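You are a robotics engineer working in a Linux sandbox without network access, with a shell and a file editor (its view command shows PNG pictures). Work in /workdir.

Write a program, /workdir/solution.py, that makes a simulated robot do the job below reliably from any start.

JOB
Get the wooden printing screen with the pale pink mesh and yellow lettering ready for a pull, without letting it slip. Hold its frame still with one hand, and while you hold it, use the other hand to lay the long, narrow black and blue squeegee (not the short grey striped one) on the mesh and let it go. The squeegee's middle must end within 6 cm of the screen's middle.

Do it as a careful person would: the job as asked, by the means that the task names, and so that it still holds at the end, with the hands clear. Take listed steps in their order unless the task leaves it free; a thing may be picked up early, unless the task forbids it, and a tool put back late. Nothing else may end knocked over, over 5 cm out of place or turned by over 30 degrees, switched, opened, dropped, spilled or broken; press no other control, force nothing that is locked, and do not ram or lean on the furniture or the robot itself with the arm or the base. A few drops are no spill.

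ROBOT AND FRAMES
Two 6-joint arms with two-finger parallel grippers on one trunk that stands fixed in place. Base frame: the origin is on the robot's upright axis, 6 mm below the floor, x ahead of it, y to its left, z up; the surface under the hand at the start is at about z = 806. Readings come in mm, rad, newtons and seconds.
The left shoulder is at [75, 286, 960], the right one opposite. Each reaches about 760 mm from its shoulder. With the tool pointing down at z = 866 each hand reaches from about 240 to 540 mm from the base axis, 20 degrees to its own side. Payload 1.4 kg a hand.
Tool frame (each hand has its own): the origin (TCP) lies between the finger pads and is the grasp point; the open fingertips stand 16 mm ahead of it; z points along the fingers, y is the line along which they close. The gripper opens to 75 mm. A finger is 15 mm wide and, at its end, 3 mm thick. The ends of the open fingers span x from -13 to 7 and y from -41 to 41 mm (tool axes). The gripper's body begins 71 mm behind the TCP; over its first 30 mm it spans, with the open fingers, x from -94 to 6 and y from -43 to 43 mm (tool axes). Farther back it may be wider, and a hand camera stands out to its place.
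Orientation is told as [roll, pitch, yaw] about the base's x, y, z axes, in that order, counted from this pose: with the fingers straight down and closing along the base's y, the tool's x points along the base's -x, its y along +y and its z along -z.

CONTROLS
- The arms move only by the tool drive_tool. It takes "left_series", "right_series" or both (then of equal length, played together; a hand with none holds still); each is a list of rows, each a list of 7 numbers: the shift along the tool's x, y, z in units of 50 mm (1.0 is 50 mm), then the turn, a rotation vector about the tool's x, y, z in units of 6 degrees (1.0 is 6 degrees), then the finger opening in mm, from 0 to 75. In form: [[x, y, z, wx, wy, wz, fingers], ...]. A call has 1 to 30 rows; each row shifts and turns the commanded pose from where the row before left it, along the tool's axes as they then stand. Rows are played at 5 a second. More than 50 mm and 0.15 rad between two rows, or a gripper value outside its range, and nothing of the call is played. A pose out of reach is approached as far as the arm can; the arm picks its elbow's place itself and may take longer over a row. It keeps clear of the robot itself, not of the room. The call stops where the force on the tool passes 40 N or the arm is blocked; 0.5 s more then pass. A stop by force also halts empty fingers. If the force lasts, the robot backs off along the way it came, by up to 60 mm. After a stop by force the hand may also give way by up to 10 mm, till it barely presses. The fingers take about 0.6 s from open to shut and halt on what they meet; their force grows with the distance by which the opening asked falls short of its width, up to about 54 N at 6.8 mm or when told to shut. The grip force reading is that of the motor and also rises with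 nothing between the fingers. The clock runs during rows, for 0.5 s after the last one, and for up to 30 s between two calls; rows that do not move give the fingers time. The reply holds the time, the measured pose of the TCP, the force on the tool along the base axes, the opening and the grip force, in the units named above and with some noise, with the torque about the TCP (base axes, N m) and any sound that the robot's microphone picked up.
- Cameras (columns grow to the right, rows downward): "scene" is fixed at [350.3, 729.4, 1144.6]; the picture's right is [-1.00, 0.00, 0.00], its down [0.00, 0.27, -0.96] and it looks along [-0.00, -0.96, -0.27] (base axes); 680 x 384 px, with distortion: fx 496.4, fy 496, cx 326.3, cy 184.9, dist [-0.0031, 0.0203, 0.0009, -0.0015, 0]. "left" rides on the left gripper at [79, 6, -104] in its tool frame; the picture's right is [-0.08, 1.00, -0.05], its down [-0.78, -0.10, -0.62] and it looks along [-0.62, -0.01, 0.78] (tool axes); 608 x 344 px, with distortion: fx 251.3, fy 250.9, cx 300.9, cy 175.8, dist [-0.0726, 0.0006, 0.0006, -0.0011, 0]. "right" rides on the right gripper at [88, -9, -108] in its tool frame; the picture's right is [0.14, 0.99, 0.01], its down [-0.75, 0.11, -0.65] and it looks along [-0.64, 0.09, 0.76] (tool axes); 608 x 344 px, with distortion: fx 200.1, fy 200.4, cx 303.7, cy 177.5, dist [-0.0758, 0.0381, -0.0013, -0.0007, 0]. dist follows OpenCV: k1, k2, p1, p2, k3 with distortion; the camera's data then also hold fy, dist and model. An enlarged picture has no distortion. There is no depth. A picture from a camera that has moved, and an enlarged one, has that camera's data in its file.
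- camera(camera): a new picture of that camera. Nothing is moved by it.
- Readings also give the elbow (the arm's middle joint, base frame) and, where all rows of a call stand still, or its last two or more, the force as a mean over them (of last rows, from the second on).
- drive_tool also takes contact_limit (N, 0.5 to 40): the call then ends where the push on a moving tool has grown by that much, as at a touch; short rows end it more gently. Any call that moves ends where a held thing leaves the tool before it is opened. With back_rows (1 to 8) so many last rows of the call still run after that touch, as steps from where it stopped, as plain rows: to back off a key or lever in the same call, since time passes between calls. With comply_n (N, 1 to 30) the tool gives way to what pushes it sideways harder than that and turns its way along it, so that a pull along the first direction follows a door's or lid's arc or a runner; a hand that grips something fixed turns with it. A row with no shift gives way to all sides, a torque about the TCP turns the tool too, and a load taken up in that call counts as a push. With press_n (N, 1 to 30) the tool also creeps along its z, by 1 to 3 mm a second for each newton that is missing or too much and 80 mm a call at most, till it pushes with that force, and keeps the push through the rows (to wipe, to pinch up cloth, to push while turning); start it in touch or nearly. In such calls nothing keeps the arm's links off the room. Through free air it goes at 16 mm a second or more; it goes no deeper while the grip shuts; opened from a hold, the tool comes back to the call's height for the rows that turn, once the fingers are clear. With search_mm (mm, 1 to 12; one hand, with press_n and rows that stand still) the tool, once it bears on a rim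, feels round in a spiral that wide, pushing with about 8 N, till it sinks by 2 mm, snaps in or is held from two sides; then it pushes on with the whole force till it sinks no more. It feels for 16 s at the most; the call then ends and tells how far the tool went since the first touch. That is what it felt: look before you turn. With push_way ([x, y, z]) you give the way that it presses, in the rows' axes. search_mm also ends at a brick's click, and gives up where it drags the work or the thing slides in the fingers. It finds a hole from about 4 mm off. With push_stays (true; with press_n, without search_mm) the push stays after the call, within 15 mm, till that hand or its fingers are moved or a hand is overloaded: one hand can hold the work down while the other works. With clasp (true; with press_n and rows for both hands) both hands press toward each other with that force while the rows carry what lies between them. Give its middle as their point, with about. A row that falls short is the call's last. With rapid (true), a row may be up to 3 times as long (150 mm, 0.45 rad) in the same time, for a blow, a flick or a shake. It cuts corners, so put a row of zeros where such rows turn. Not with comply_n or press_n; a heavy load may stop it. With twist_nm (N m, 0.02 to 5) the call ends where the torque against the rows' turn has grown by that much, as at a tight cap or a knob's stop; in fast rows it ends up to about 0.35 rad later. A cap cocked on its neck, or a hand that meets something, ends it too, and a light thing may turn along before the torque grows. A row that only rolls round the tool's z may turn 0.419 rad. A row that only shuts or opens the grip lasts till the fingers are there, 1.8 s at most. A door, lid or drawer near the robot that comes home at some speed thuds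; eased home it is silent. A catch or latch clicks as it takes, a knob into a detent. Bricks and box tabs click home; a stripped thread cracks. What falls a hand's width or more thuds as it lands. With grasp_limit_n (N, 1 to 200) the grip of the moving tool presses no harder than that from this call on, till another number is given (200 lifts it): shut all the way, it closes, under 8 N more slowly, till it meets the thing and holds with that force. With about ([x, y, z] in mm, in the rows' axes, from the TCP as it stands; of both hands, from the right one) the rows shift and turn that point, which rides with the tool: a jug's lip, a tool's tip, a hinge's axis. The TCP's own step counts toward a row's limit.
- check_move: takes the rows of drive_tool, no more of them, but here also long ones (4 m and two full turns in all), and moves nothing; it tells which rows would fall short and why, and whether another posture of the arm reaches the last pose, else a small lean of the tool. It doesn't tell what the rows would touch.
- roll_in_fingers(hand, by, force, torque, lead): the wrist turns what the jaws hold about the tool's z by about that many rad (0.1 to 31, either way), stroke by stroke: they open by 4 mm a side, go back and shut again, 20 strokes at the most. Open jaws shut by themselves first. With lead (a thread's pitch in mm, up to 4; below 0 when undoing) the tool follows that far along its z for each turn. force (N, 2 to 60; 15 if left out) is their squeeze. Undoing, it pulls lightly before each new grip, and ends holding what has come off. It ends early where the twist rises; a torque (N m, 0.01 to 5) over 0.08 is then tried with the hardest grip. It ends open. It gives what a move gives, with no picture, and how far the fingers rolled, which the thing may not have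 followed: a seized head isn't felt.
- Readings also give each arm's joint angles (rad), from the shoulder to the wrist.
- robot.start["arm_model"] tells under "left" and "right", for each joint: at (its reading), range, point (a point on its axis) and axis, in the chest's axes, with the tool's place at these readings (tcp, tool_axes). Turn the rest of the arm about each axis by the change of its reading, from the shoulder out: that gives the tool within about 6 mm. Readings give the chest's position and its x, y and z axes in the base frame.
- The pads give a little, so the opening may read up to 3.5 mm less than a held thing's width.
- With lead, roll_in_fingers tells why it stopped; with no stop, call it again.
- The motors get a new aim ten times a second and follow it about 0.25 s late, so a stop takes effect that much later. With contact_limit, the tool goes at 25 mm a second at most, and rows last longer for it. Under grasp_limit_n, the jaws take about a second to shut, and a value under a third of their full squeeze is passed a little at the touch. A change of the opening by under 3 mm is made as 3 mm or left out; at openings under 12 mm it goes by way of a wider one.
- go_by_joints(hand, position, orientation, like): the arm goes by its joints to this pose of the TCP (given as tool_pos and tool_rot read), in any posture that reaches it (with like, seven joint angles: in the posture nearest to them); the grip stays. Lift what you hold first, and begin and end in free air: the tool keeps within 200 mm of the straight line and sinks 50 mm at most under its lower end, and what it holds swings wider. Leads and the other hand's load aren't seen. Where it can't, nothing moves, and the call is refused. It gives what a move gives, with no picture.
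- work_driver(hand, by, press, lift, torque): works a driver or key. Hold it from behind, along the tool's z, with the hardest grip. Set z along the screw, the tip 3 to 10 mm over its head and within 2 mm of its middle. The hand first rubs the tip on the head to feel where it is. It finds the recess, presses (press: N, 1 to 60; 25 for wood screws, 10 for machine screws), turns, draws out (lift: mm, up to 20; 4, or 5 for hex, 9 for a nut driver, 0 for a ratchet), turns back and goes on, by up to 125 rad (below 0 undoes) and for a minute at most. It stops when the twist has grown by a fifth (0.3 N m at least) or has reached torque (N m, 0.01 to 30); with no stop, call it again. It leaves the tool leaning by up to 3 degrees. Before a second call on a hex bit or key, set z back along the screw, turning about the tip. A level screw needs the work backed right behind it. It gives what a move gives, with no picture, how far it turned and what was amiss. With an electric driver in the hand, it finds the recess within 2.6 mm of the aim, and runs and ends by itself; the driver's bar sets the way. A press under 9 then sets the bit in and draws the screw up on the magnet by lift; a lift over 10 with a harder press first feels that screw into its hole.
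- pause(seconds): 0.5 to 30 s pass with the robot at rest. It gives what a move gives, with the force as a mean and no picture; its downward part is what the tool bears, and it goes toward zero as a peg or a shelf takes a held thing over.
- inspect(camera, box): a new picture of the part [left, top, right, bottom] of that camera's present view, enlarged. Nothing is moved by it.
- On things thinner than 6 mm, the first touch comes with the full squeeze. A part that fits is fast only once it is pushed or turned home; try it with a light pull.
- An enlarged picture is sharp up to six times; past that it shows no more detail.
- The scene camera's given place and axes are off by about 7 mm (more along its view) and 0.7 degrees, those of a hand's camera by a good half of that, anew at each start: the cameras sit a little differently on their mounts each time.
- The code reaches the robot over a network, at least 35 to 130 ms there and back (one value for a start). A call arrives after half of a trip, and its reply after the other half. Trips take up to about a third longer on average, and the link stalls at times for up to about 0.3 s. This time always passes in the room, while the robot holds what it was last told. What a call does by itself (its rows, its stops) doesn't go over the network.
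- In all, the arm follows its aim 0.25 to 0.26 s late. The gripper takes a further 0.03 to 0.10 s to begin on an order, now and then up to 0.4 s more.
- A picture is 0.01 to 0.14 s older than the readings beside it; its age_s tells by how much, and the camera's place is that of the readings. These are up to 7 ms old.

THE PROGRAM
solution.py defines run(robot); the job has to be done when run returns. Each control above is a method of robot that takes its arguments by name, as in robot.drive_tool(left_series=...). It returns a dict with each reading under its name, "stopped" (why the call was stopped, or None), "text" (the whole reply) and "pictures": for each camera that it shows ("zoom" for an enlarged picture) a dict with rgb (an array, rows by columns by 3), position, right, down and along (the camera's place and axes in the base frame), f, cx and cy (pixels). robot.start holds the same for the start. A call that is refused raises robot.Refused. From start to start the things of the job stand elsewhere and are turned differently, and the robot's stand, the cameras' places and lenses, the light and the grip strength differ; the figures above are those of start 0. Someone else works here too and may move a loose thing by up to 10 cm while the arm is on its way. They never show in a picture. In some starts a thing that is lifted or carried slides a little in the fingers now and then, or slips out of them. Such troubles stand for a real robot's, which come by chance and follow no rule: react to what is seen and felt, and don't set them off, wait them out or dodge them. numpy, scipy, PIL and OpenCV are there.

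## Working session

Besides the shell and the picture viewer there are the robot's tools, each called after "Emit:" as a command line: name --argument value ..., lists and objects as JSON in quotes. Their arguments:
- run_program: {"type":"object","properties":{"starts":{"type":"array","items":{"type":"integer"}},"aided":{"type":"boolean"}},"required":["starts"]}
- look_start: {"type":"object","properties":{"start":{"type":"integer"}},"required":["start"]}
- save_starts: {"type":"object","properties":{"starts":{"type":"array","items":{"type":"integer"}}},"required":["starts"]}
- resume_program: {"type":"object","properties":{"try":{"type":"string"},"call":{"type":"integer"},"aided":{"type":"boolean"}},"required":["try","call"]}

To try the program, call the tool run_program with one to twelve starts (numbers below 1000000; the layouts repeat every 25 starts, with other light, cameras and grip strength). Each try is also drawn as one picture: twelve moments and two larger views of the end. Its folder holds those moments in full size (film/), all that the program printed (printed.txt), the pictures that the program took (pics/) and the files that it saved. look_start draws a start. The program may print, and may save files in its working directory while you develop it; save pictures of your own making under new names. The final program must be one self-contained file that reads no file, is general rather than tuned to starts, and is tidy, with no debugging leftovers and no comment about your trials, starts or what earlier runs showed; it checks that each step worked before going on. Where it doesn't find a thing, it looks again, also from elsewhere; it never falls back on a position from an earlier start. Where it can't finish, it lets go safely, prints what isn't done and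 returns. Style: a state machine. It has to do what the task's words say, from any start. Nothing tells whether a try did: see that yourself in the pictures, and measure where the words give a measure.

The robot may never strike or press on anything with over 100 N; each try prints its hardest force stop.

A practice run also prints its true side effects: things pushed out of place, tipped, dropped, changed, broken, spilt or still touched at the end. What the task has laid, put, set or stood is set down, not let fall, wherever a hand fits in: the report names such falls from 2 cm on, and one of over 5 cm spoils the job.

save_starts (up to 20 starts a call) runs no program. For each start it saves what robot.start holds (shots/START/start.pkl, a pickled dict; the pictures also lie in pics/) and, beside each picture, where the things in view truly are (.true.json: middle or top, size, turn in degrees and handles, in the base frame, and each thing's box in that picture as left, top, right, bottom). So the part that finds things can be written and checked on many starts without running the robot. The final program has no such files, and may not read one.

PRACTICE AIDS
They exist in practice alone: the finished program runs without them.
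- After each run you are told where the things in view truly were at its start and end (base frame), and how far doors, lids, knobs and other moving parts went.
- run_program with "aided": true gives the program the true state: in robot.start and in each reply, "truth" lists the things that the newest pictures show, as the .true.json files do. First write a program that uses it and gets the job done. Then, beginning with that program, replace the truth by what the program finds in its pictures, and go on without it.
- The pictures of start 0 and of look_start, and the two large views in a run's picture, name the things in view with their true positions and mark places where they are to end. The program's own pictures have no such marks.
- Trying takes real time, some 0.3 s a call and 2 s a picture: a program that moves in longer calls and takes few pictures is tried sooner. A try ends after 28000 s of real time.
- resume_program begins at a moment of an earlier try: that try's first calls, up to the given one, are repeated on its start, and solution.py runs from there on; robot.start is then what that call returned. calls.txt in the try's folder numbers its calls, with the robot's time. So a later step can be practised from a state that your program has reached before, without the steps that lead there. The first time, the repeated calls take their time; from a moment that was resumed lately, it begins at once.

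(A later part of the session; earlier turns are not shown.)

View /workdir/dev/m0.jpg

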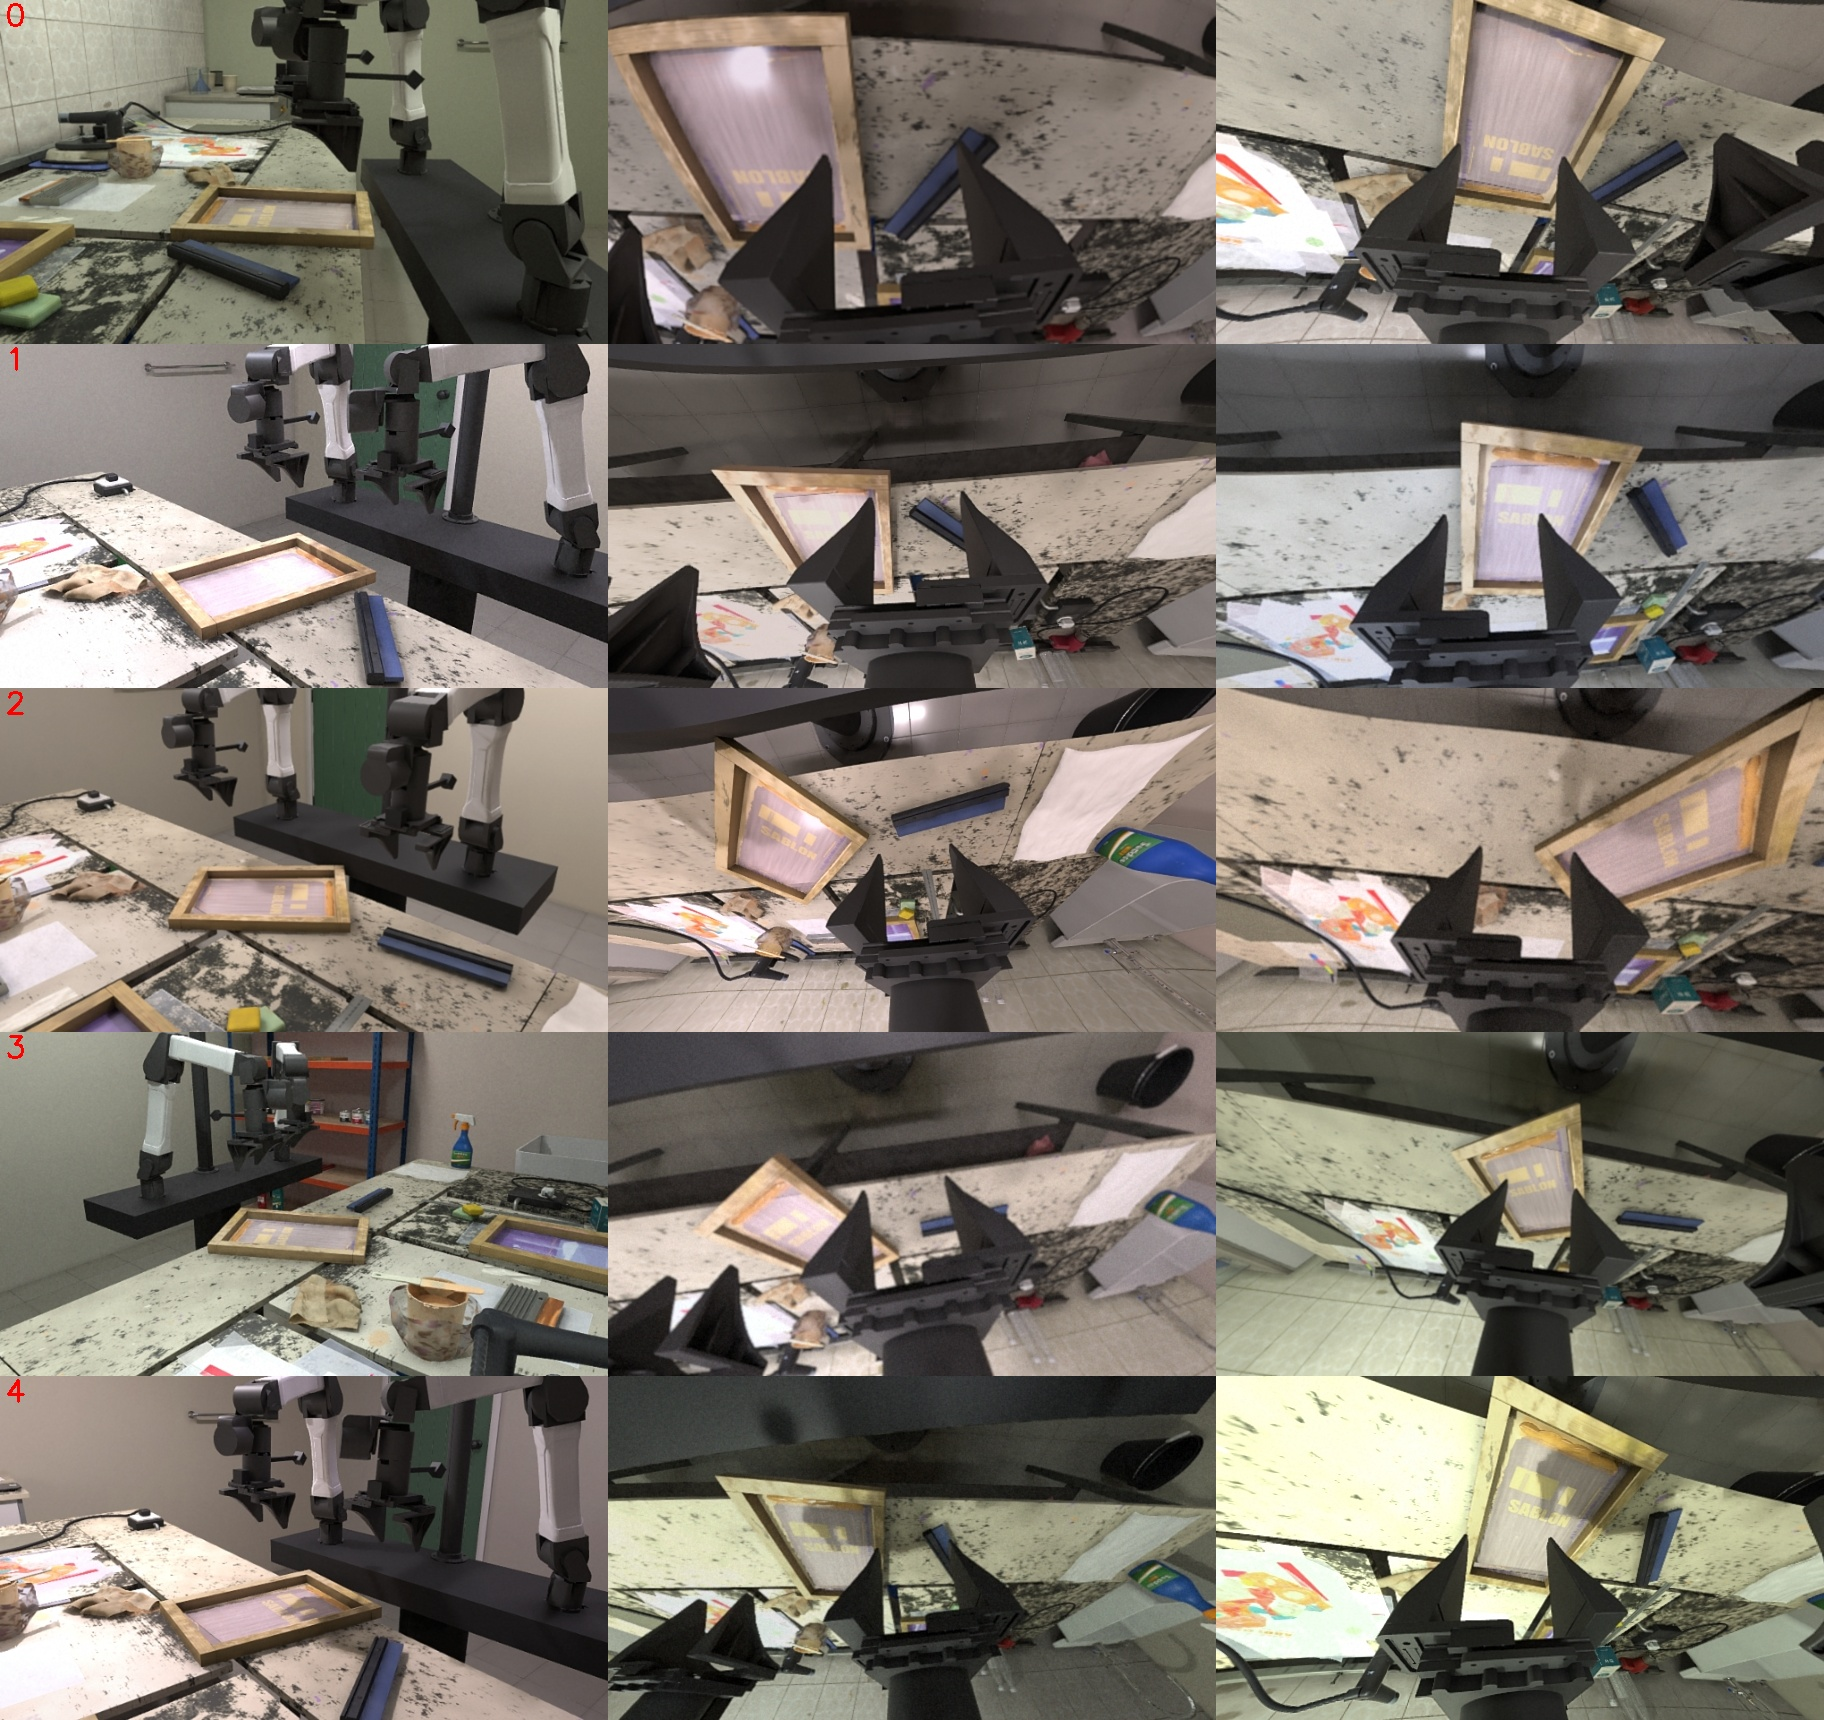

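View /workdir/dev/m5.jpg

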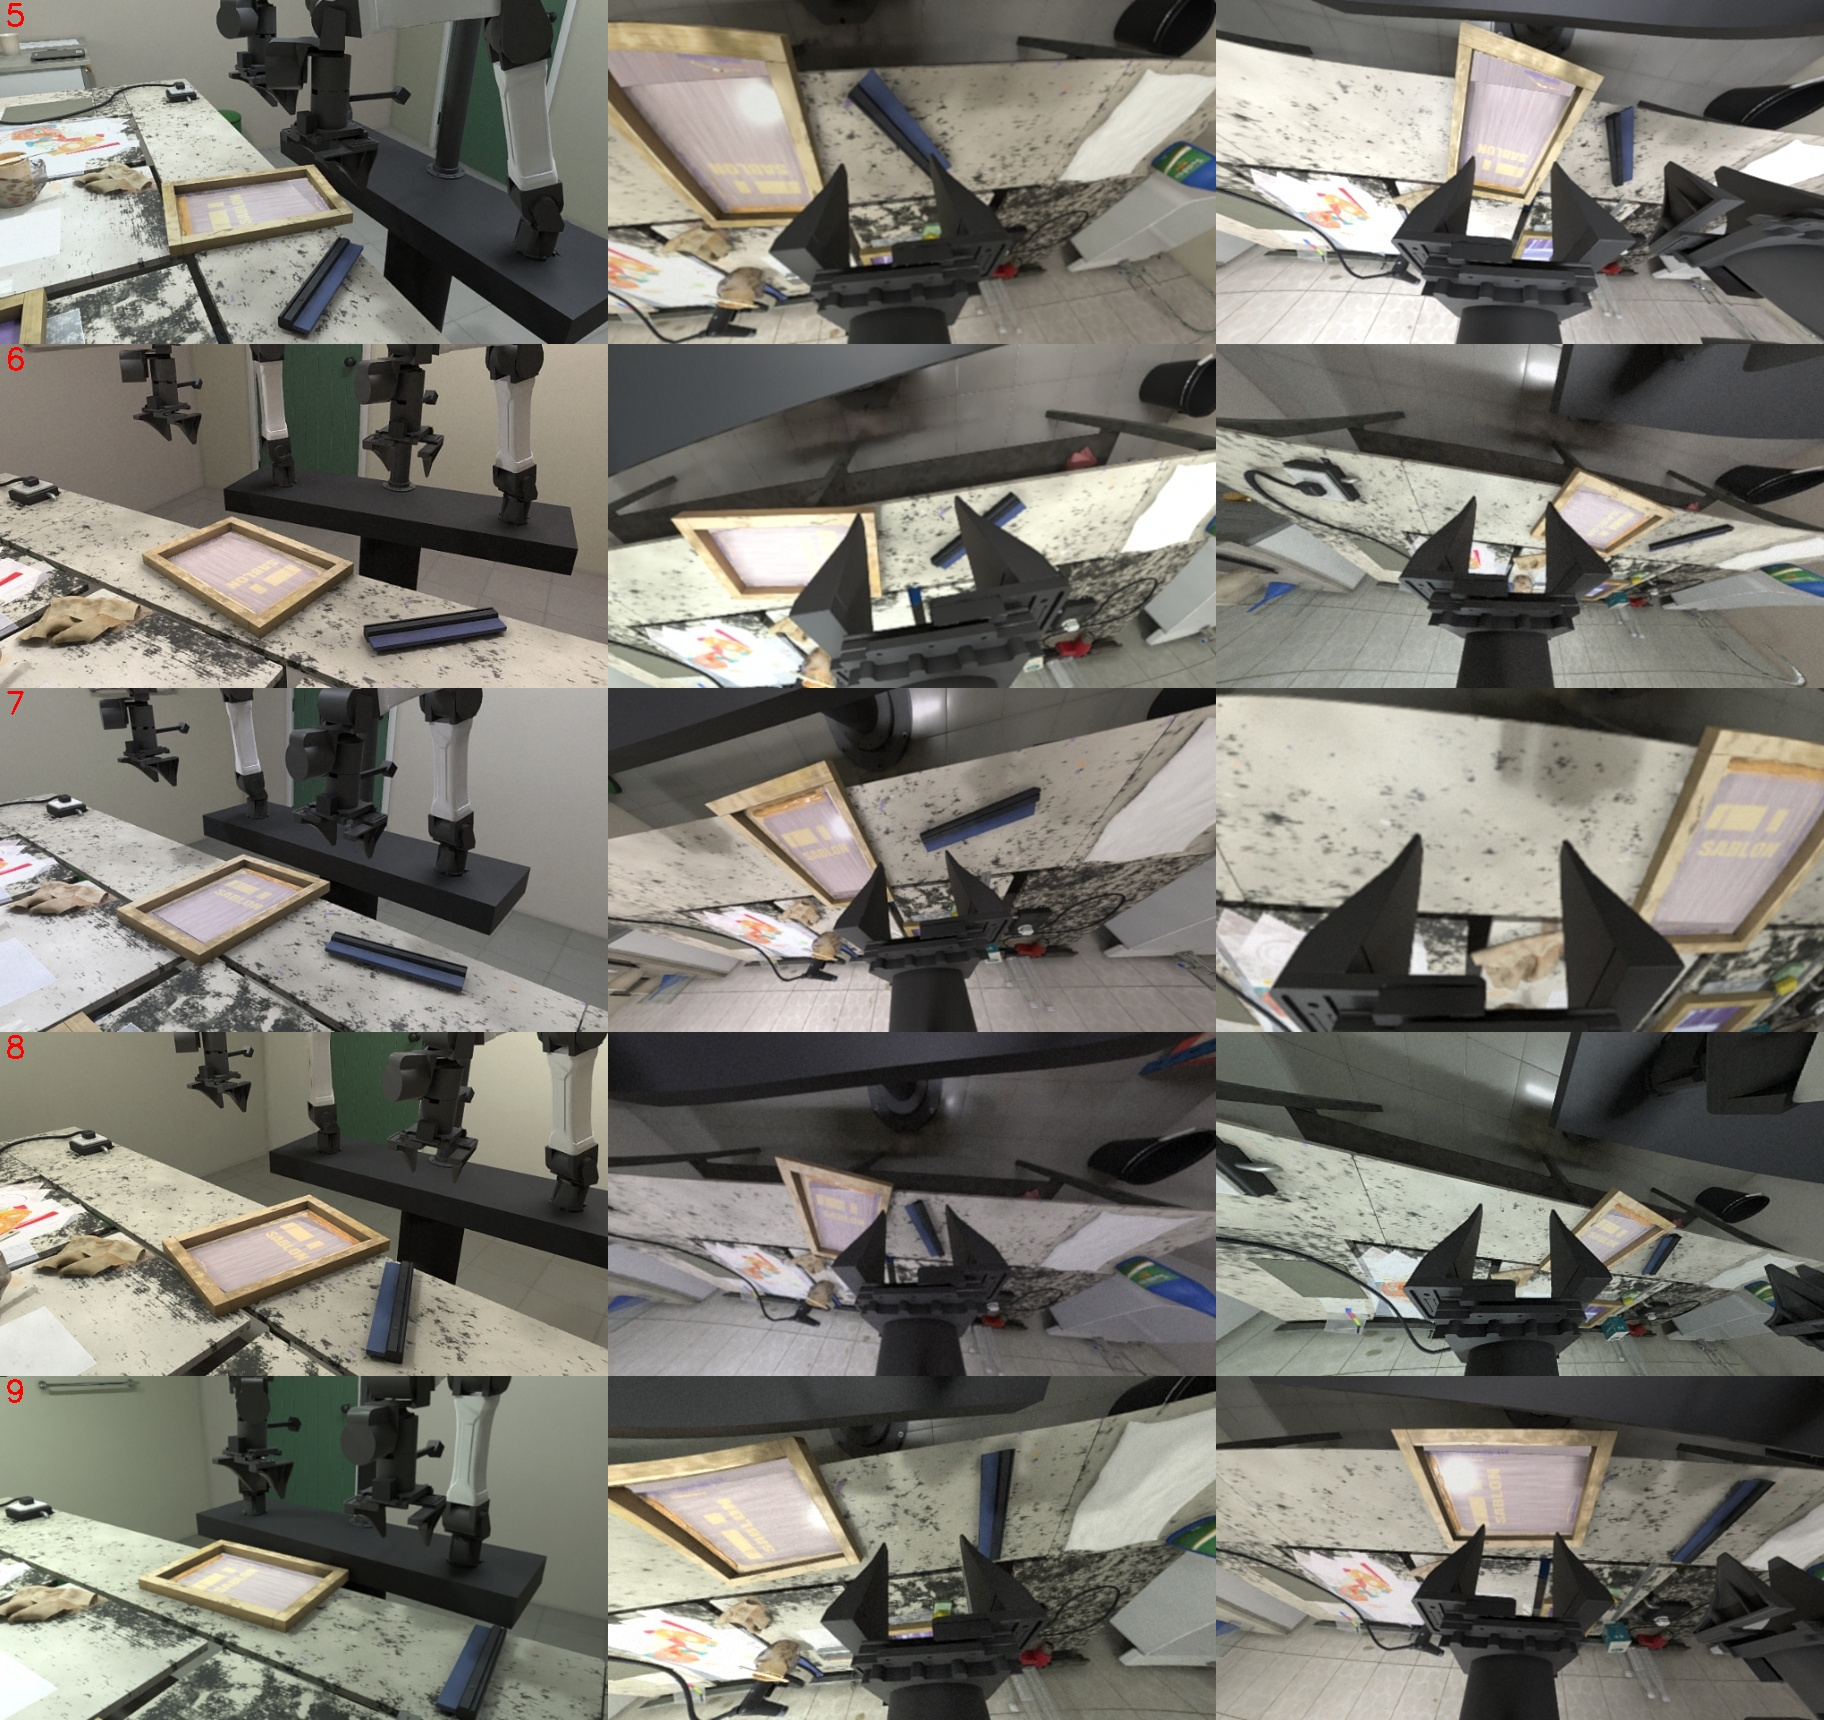

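View /workdir/dev/m10.jpg

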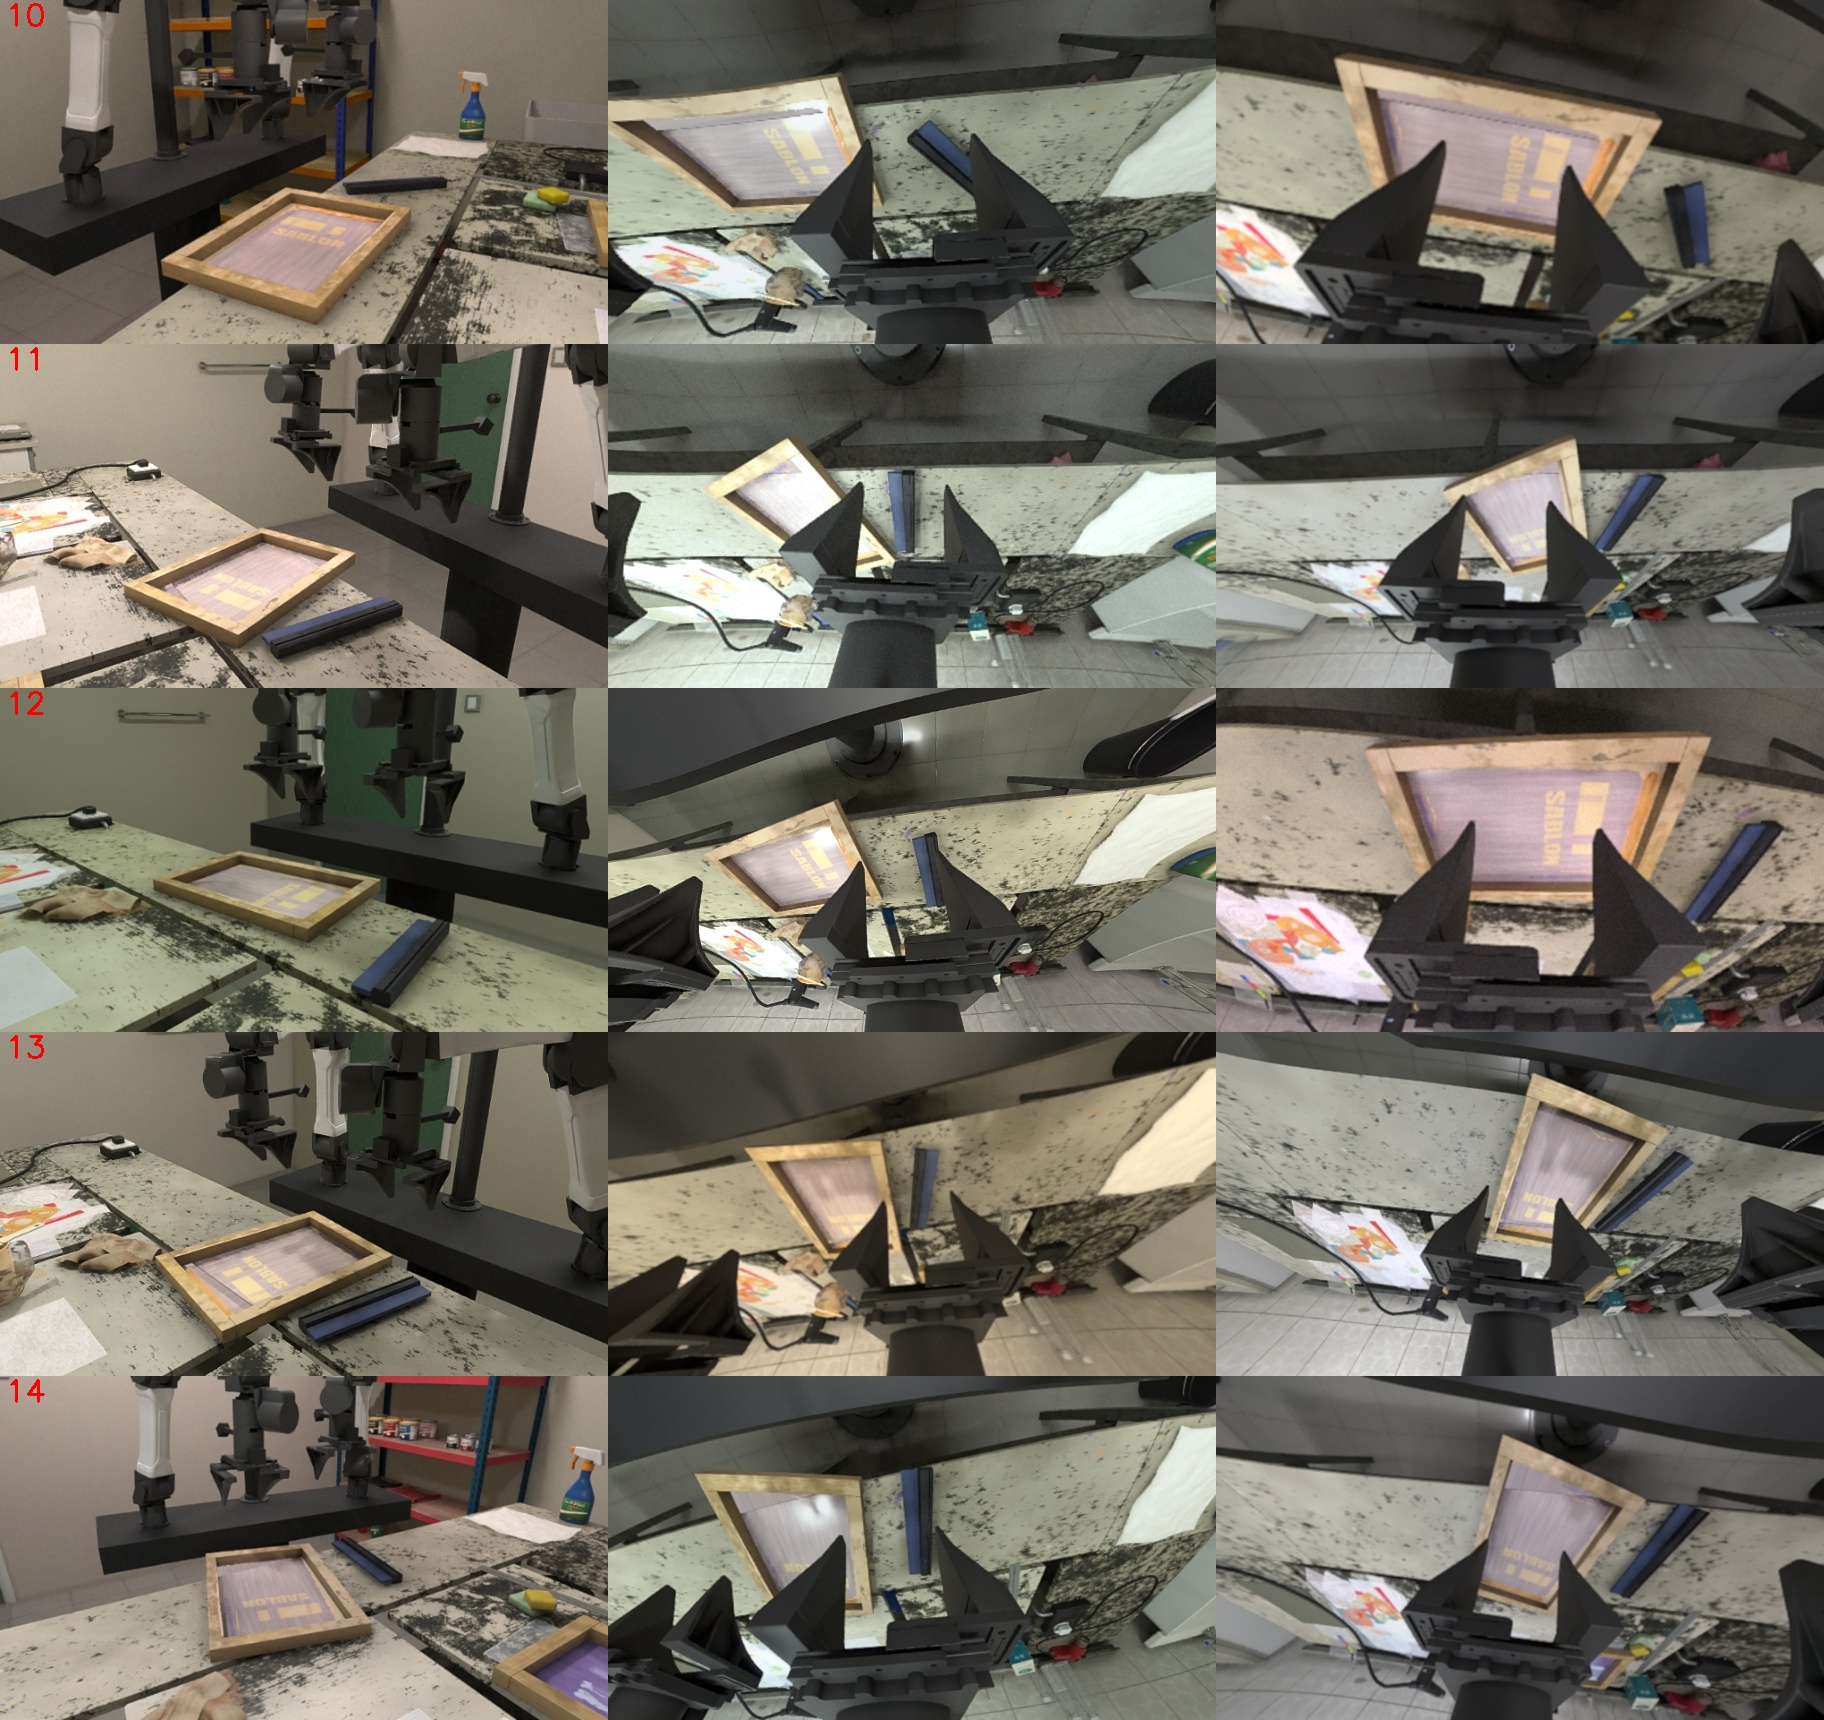

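View /workdir/dev/m15.jpg

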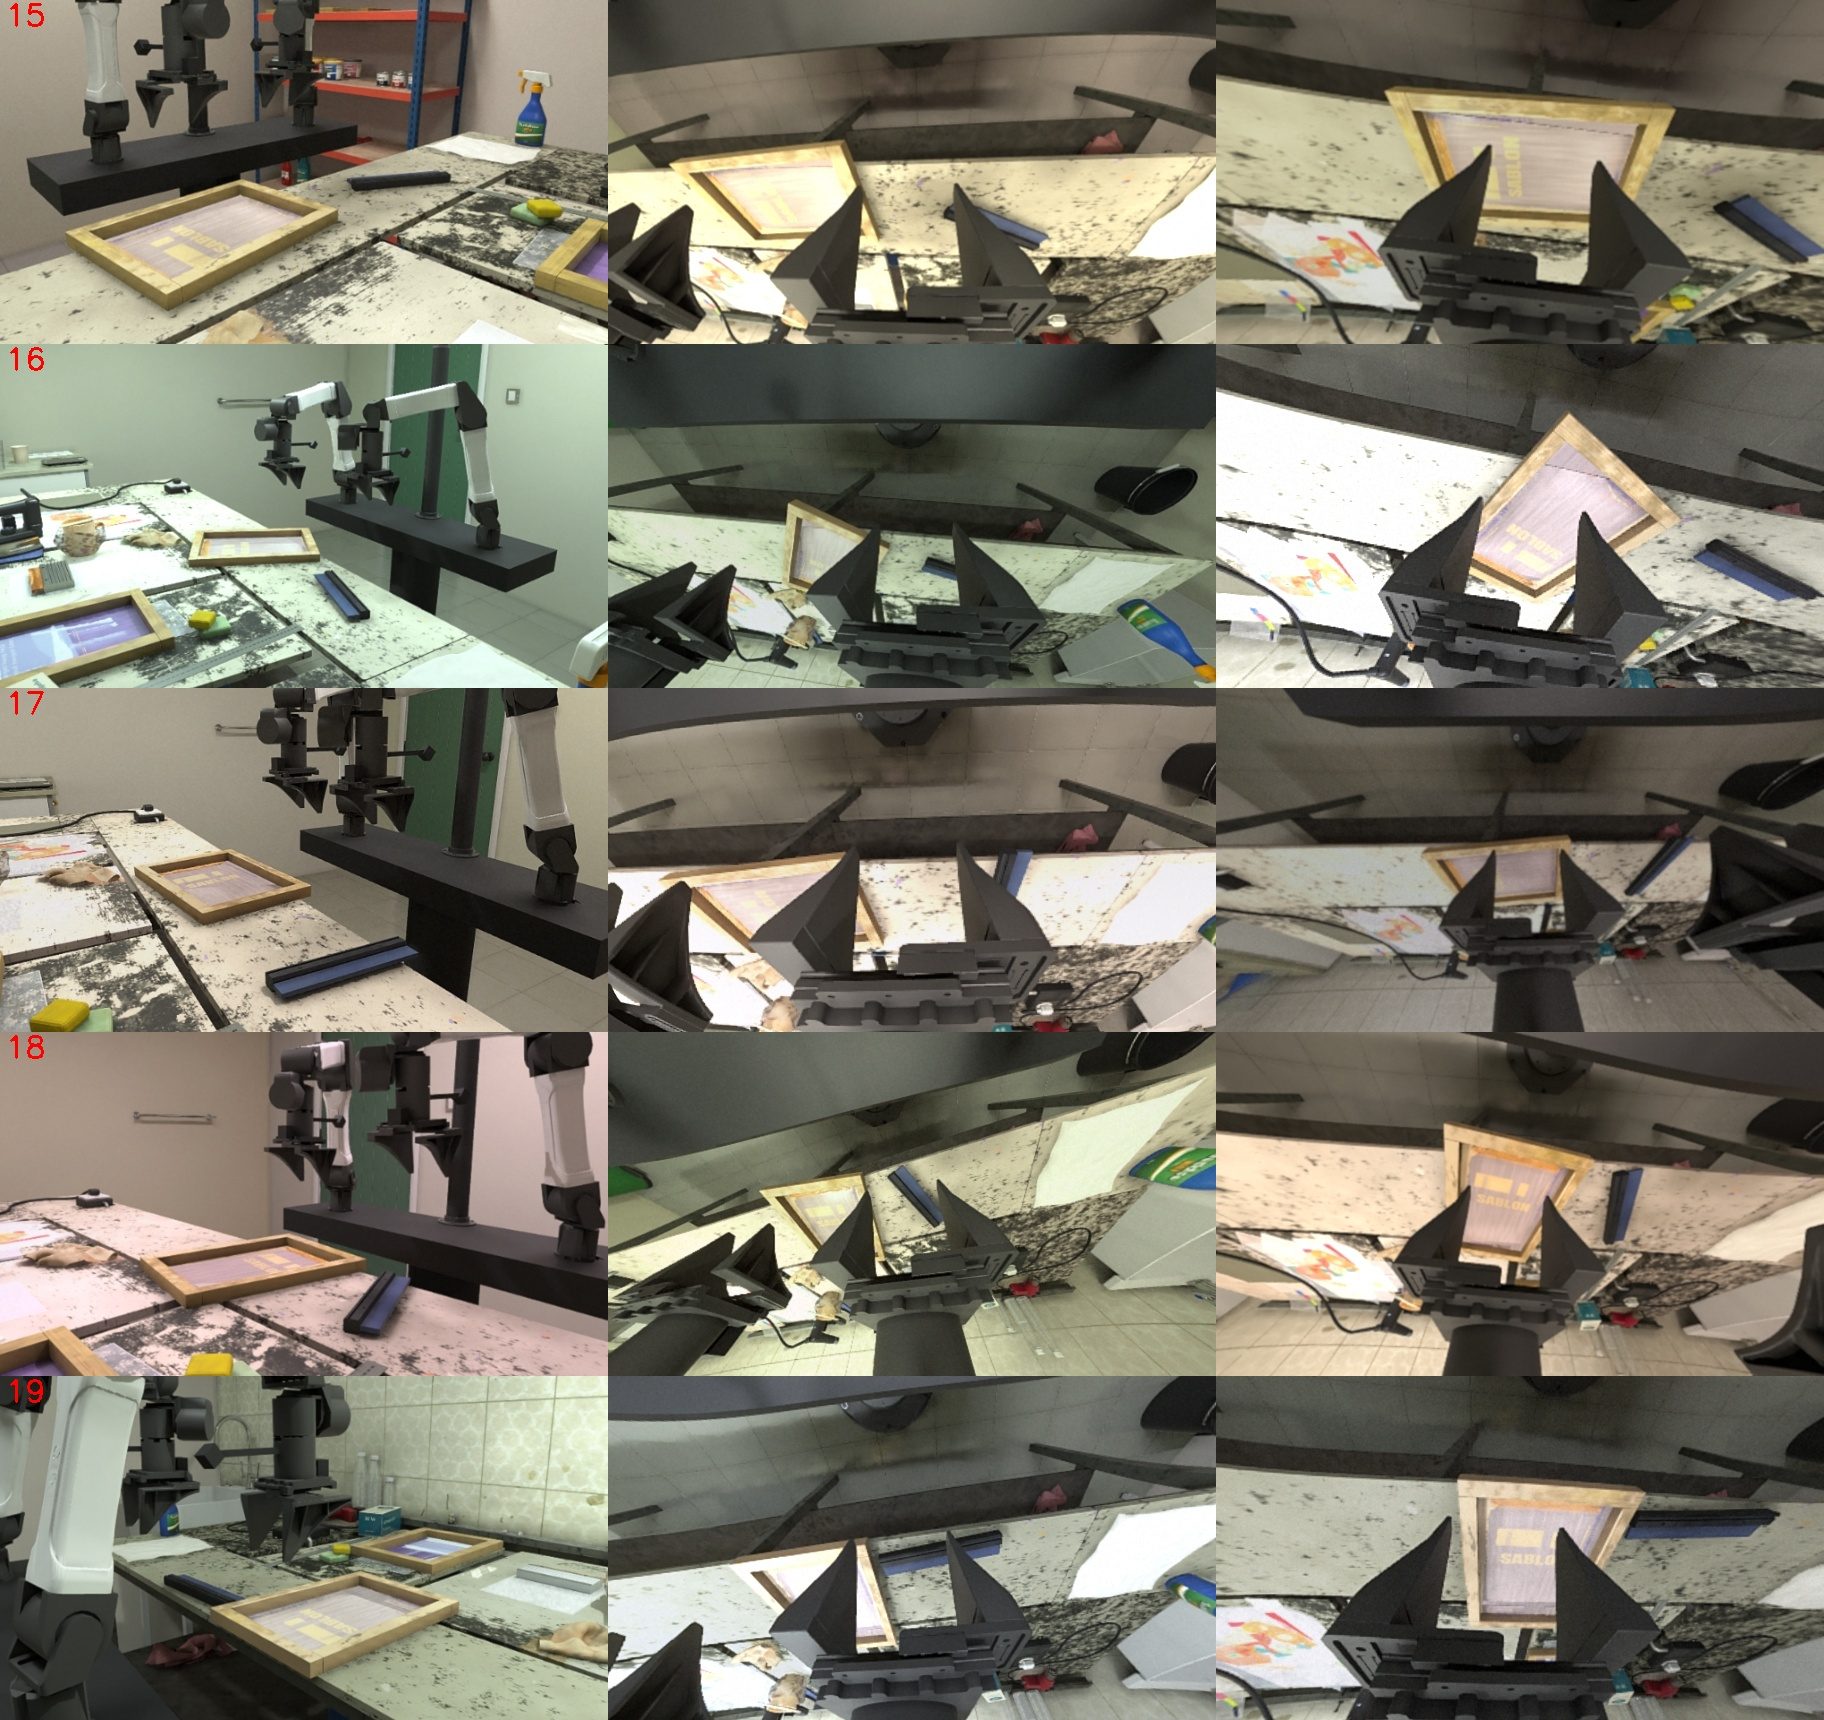

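View /workdir/dev/m20.jpg

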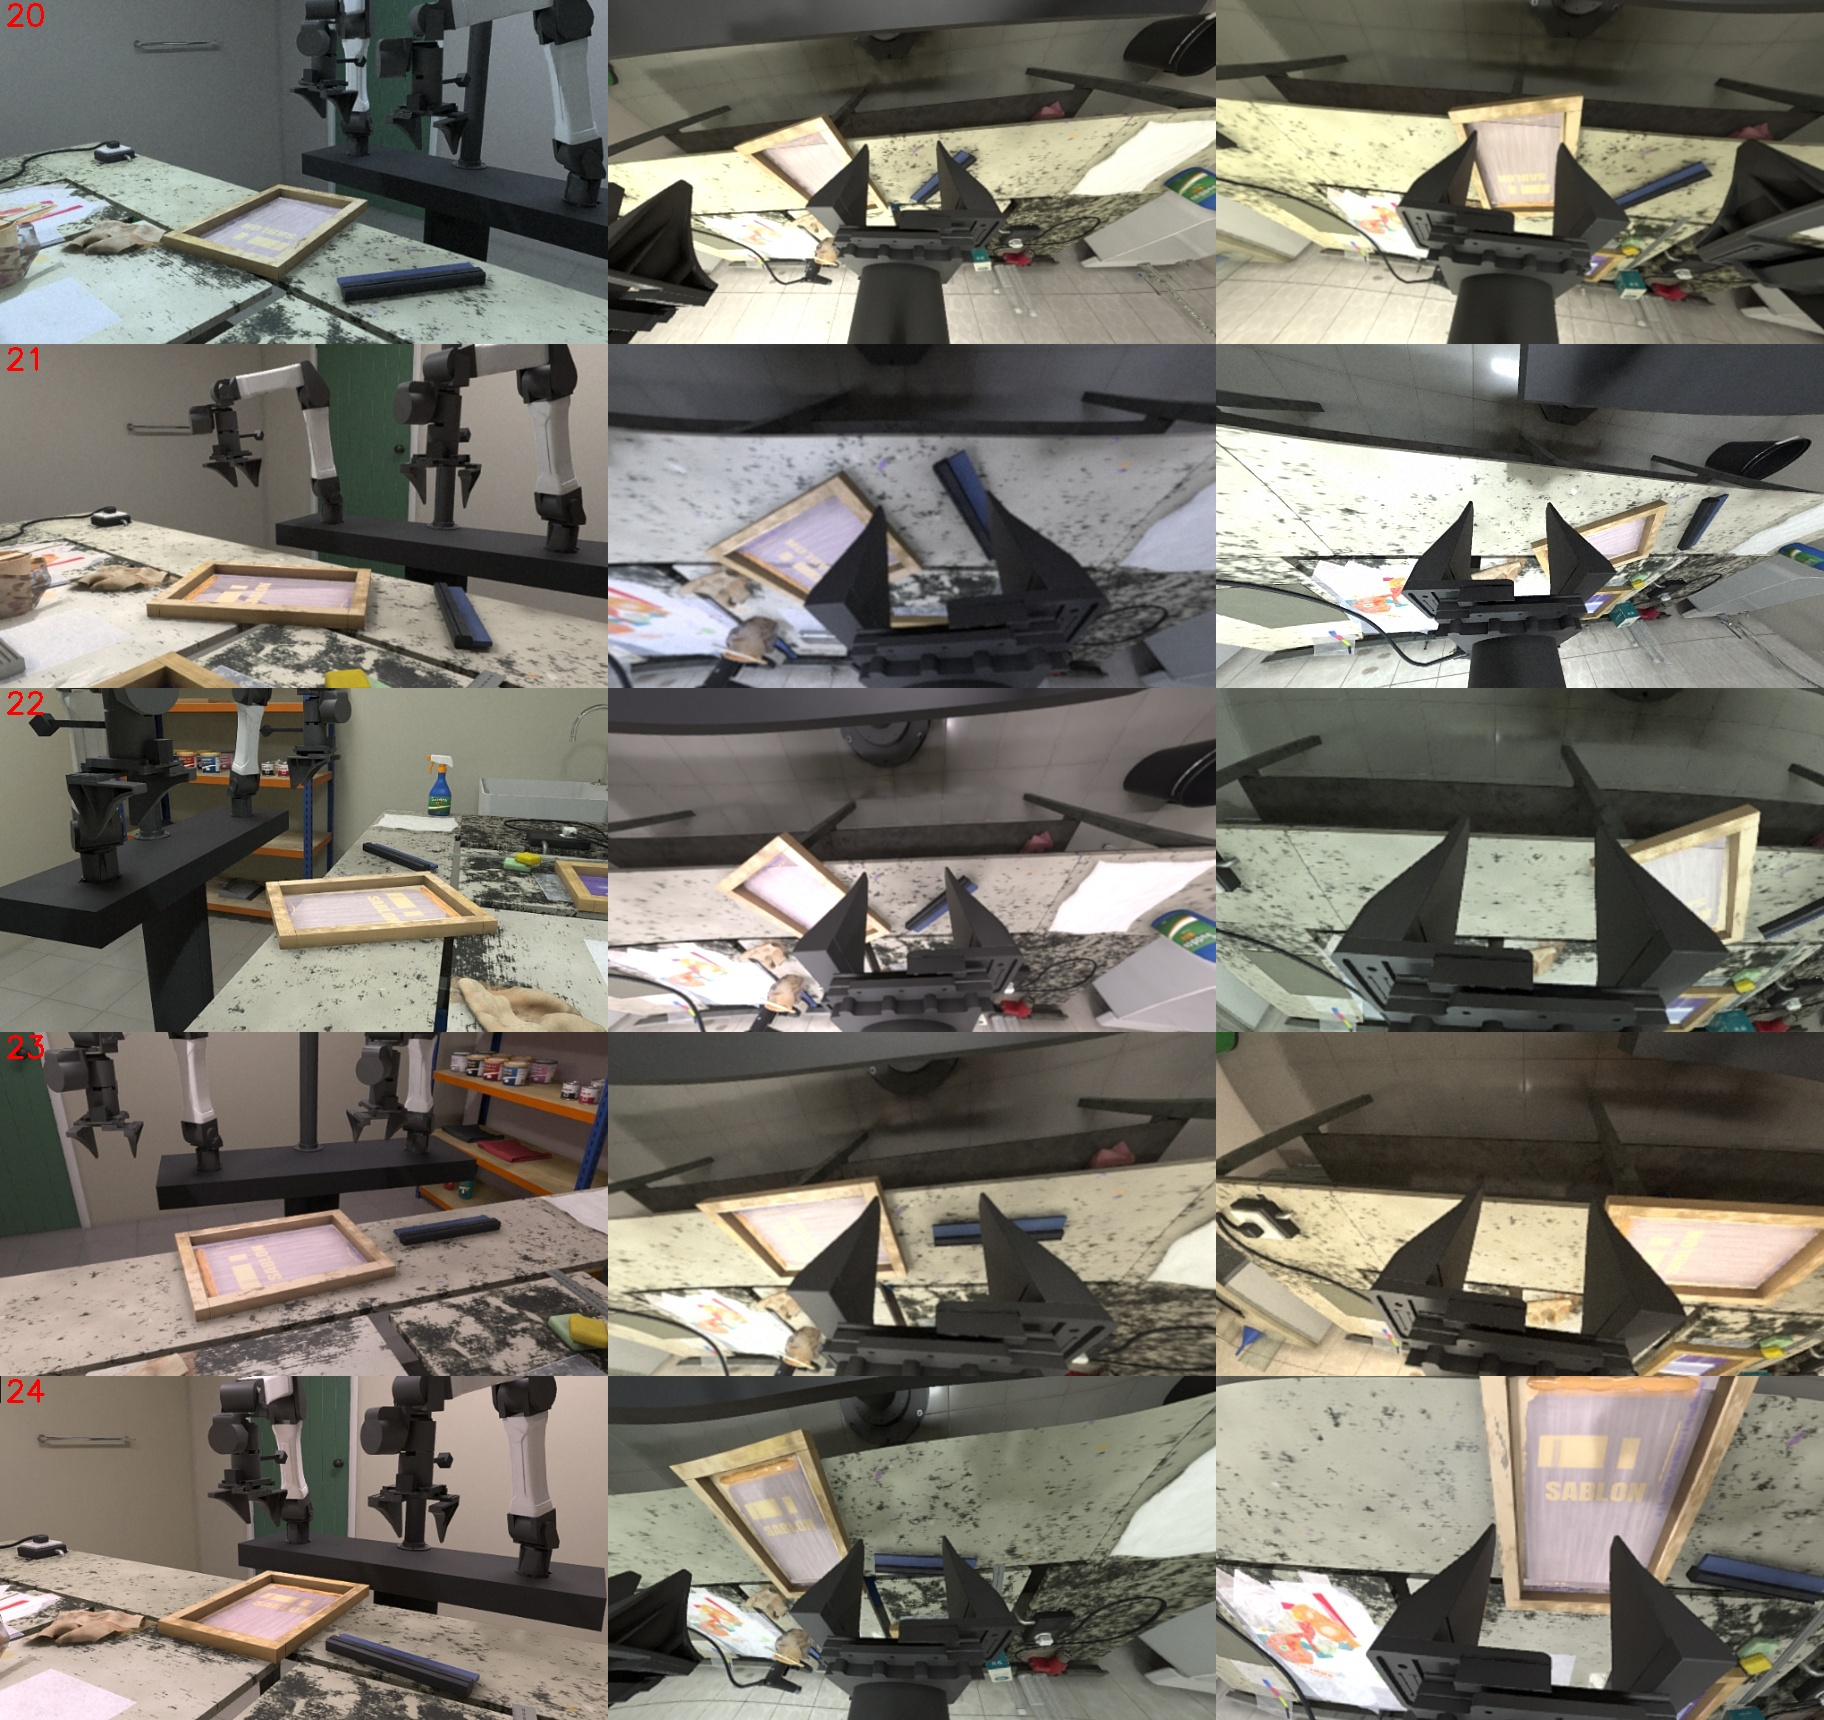

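```bash
cd /workdir; cat > dev/common.py <<'E'
import pickle,json,numpy as np,cv2,sys,glob
from scipy.spatial.transform import Rotation as Rot
np.set_printoptions(precision=2,suppress=True,linewidth=170)
def truth(s):
    t={}
    for f in glob.glob(f'/workdir/shots/{s}/pics/*.true.json'):
        for x in json.load(open(f))['things']: t[x['name']]=x
    return t
def load(s): return pickle.load(open(f'/workdir/shots/{s}/start.pkl','rb'))
def proj(p,P):
    R=np.array([p['right'],p['down'],p['along']]); q=(np.asarray(P,float)-p['position'])@R.T
    x=q[...,0]/q[...,2];y=q[...,1]/q[...,2]
    k1,k2,p1,p2,k3=p.get('dist',[0]*5); r=x*x+y*y; g=1+k1*r+k2*r*r+k3*r**3
    return np.stack([p['f']*(x*g+2*p1*x*y+p2*(r+2*x*x))+p['cx'],p.get('fy',p['f'])*(y*g+p1*(r+2*y*y)+2*p2*x*y)+p['cy']],-1)
def rz(a): return Rot.from_euler('z',a,degrees=True).as_matrix()
E
cat > dev/ov.py <<'E'
from common import *
for s in range(35):
    d=load(s)
    o=[]
    for h in ('left','right'):
        p=d['pictures'][h]
        R=Rot.from_euler('xyz',d[h+'_tool_rot']).as_matrix()@np.diag([-1,1,-1])
        o+=[R.T@(p['position']-d[h+'_tool_pos']),R.T@p['along'],p['f'],p['dist'][[0,1,4]],p['model']]
    if s%2==0:print(s,*o,d['pictures']['scene']['model'])
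rows=[]
for s in (0,5,9):
    d=load(s);t=truth(s);ims=[]
    for c in ('scene','left','right'):
        p=d['pictures'][c];im=p['rgb'].copy()
        for n in ('peach printing screen','long squeegee'):
            o=t[n];S=np.array(o['size'])/2
            C=np.array([[1,1,1],[1,-1,1],[-1,-1,1],[-1,1,1],[1,1,1]])*S
            P=np.concatenate([np.linspace(C[i],C[i+1],10) for i in range(4)])@rz(o['yaw']).T+o['centre']
            cv2.polylines(im,[np.int32(proj(p,P)*16)],0,(255,0,0),1,cv2.LINE_AA,4)
        ims.append(cv2.resize(im,(608,344)))
    rows.append(np.hstack(ims))
cv2.imwrite('/workdir/dev/o.jpg',np.vstack(rows)[...,::-1])
E
python3 dev/ov.py
cat > solution.py <<'E'
import numpy as np
def run(robot):
    t={x['name']:x for x in robot.start['truth']} if isinstance(robot.start['truth'],list) else robot.start['truth']
    print(robot.start['truth'])
    r=robot.inspect(camera='scene',box=[290,255,440,384])
    print({k:v for k,v in r.items() if k!='pictures'},{c:{k:(v if k!='rgb' else v.shape) for k,v in p.items()} for c,p in r['pictures'].items()})
    robot.inspect(camera='scene',box=[290,320,400,384])
    robot.inspect(camera='scene',box=[170,170,410,300])
    robot.inspect(camera='left',box=[220,55,380,180])
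    r=robot.camera(camera='left')
    print({k:v for k,v in r.items() if k not in('pictures','truth')})
    r=robot.check_move(left_series=[[-8,0,0,0,0,0,75]])
    print(r)
    r=robot.drive_tool(left_series=[[0,0.5,0,0,0,0,75]]*2)
    print({k:v for k,v in r.items() if k not in('pictures','truth')},list(r['pictures']))
    r=robot.pause(seconds=0.5)
    print({k:v for k,v in r.items() if k not in('pictures','truth','text')},list(r['pictures']))
    print([x for x in dir(robot) if not x.startswith('_')])
E
```

```text
0 [  78.84    7.93 -103.44] [-0.62 -0.01  0.78] 251.3 [-0.07  0.    0.  ] radial [  88.03   -9.04 -108.6 ] [-0.65  0.09  0.76] 200.1 [-0.08  0.04  0.  ] radial radial
2 [  86.21    4.37 -106.34] [-0.57 -0.08  0.82] 129.1 [-0.04  0.01  0.  ] radial [  81.69   -3.65 -108.9 ] [-0.59  0.02  0.81] 179.6 [-0.07  0.02  0.  ] radial radial
4 [  83.34    5.52 -104.8 ] [-0.63 -0.    0.78] 136.3 [-0.02  0.    0.  ] radial [  83.01  -12.07 -105.01] [-0.57  0.13  0.81] 154.4 [-0.    0.01  0.  ] radial radial
6 [  85.13    4.91 -103.58] [-0.58 -0.03  0.82] 186.1 [-0.02 -0.    0.  ] radial [  77.09   -7.76 -103.49] [-0.65  0.04  0.76] 127.6 [-0.05  0.01  0.  ] radial radial
8 [  83.89    9.83 -106.52] [-0.57 -0.08  0.81] 119.7 [-0.03  0.    0.  ] radial [  87.68  -10.95 -107.49] [-0.55  0.12  0.82] 136.1 [-0.02  0.01  0.  ] radial radial
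10 [  76.21    3.61 -102.59] [-0.67 -0.01  0.74] 186.5 [-0.08  0.03  0.  ] radial [  84.62   -8.19 -106.46] [-0.62  0.13  0.77] 235.1 [-0.01 -0.01  0.  ] radial radial
12 [  78.11    8.51 -102.52] [-0.56 -0.11  0.82] 136.9 [-0.06  0.01  0.  ] radial [  84.56  -12.63 -106.06] [-0.66  0.04  0.75] 234.8 [-0.02 -0.01  0.  ] radial radial
14 [  78.11   15.08 -104.69] [-0.58  0.    0.81] 171.4 [-0.04  0.    0.  ] radial [  84.3    -4.38 -107.42] [-0.55  0.03  0.84] 147.7 [-0.04  0.01  0.  ] radial radial
16 [  78.5     3.43 -102.73] [-0.54 -0.11  0.84] 134.6 [-0.01 -0.    0.  ] radial [  83.34  -11.15 -104.64] [-0.56 -0.02  0.83] 201.0 [-0.08  0.04  0.  ] radial radial
18 [  79.01   10.29 -103.15] [-0.61 -0.07  0.79] 128.8 [-0.02  0.01  0.  ] radial [  89.61  -11.35 -109.17] [-0.62  0.05  0.78] 150.4 [-0.03  0.01  0.  ] radial radial
20 [  83.23   12.46 -103.54] [-0.64 -0.1   0.76] 134.7 [ 0. -0.  0.] radial [  79.48  -10.79 -109.38] [-0.65  0.04  0.76] 164.8 [-0.03  0.01  0.  ] radial radial
22 [  86.87   12.41 -105.83] [-0.55 -0.03  0.84] 161.0 [-0.02  0.01  0.  ] radial [  77.78   -9.12 -105.3 ] [-0.61  0.03  0.79] 235.8 [-0.02 -0.01  0.  ] radial radial
24 [  84.34    9.62 -103.58] [-0.57 -0.06  0.82] 157.1 [-0.08  0.01  0.  ] radial [  83.08  -10.23 -108.44] [-0.56 -0.01  0.83] 219.4 [-0.01 -0.01  0.  ] radial radial
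26 [  77.5     3.03 -104.19] [-0.62 -0.13  0.78] 181.5 [-0.07  0.02  0.  ] radial [  83.54   -6.12 -104.89] [-0.65  0.09  0.75] 146.0 [-0.05  0.01  0.  ] radial radial
28 [  81.75    6.88 -102.21] [-0.6  -0.05  0.8 ] 176.4 [-0. -0.  0.] radial [  81.02   -2.52 -104.67] [-0.66  0.07  0.75] 188.5 [-0.06  0.    0.  ] radial radial
30 [  85.36   14.31 -106.8 ] [-0.61 -0.08  0.79] 187.9 [-0.    0.02  0.  ] radial [  83.61   -9.68 -103.5 ] [-0.66  0.03  0.75] 211.9 [-0.01 -0.01  0.  ] radial radial
32 [  88.19   14.76 -107.76] [-0.67 -0.03  0.74] 139.3 [-0.04  0.01  0.  ] radial [  81.89  -13.65 -106.78] [-0.66  0.07  0.74] 152.0 [-0.06  0.01  0.  ] radial radial
34 [  76.95   13.84 -102.75] [-0.55 -0.04  0.83] 135.6 [-0.05  0.01  0.  ] radial [  83.67   -6.46 -108.89] [-0.62  0.01  0.78] 164.1 [-0.04  0.02  0.  ] radial radial
```

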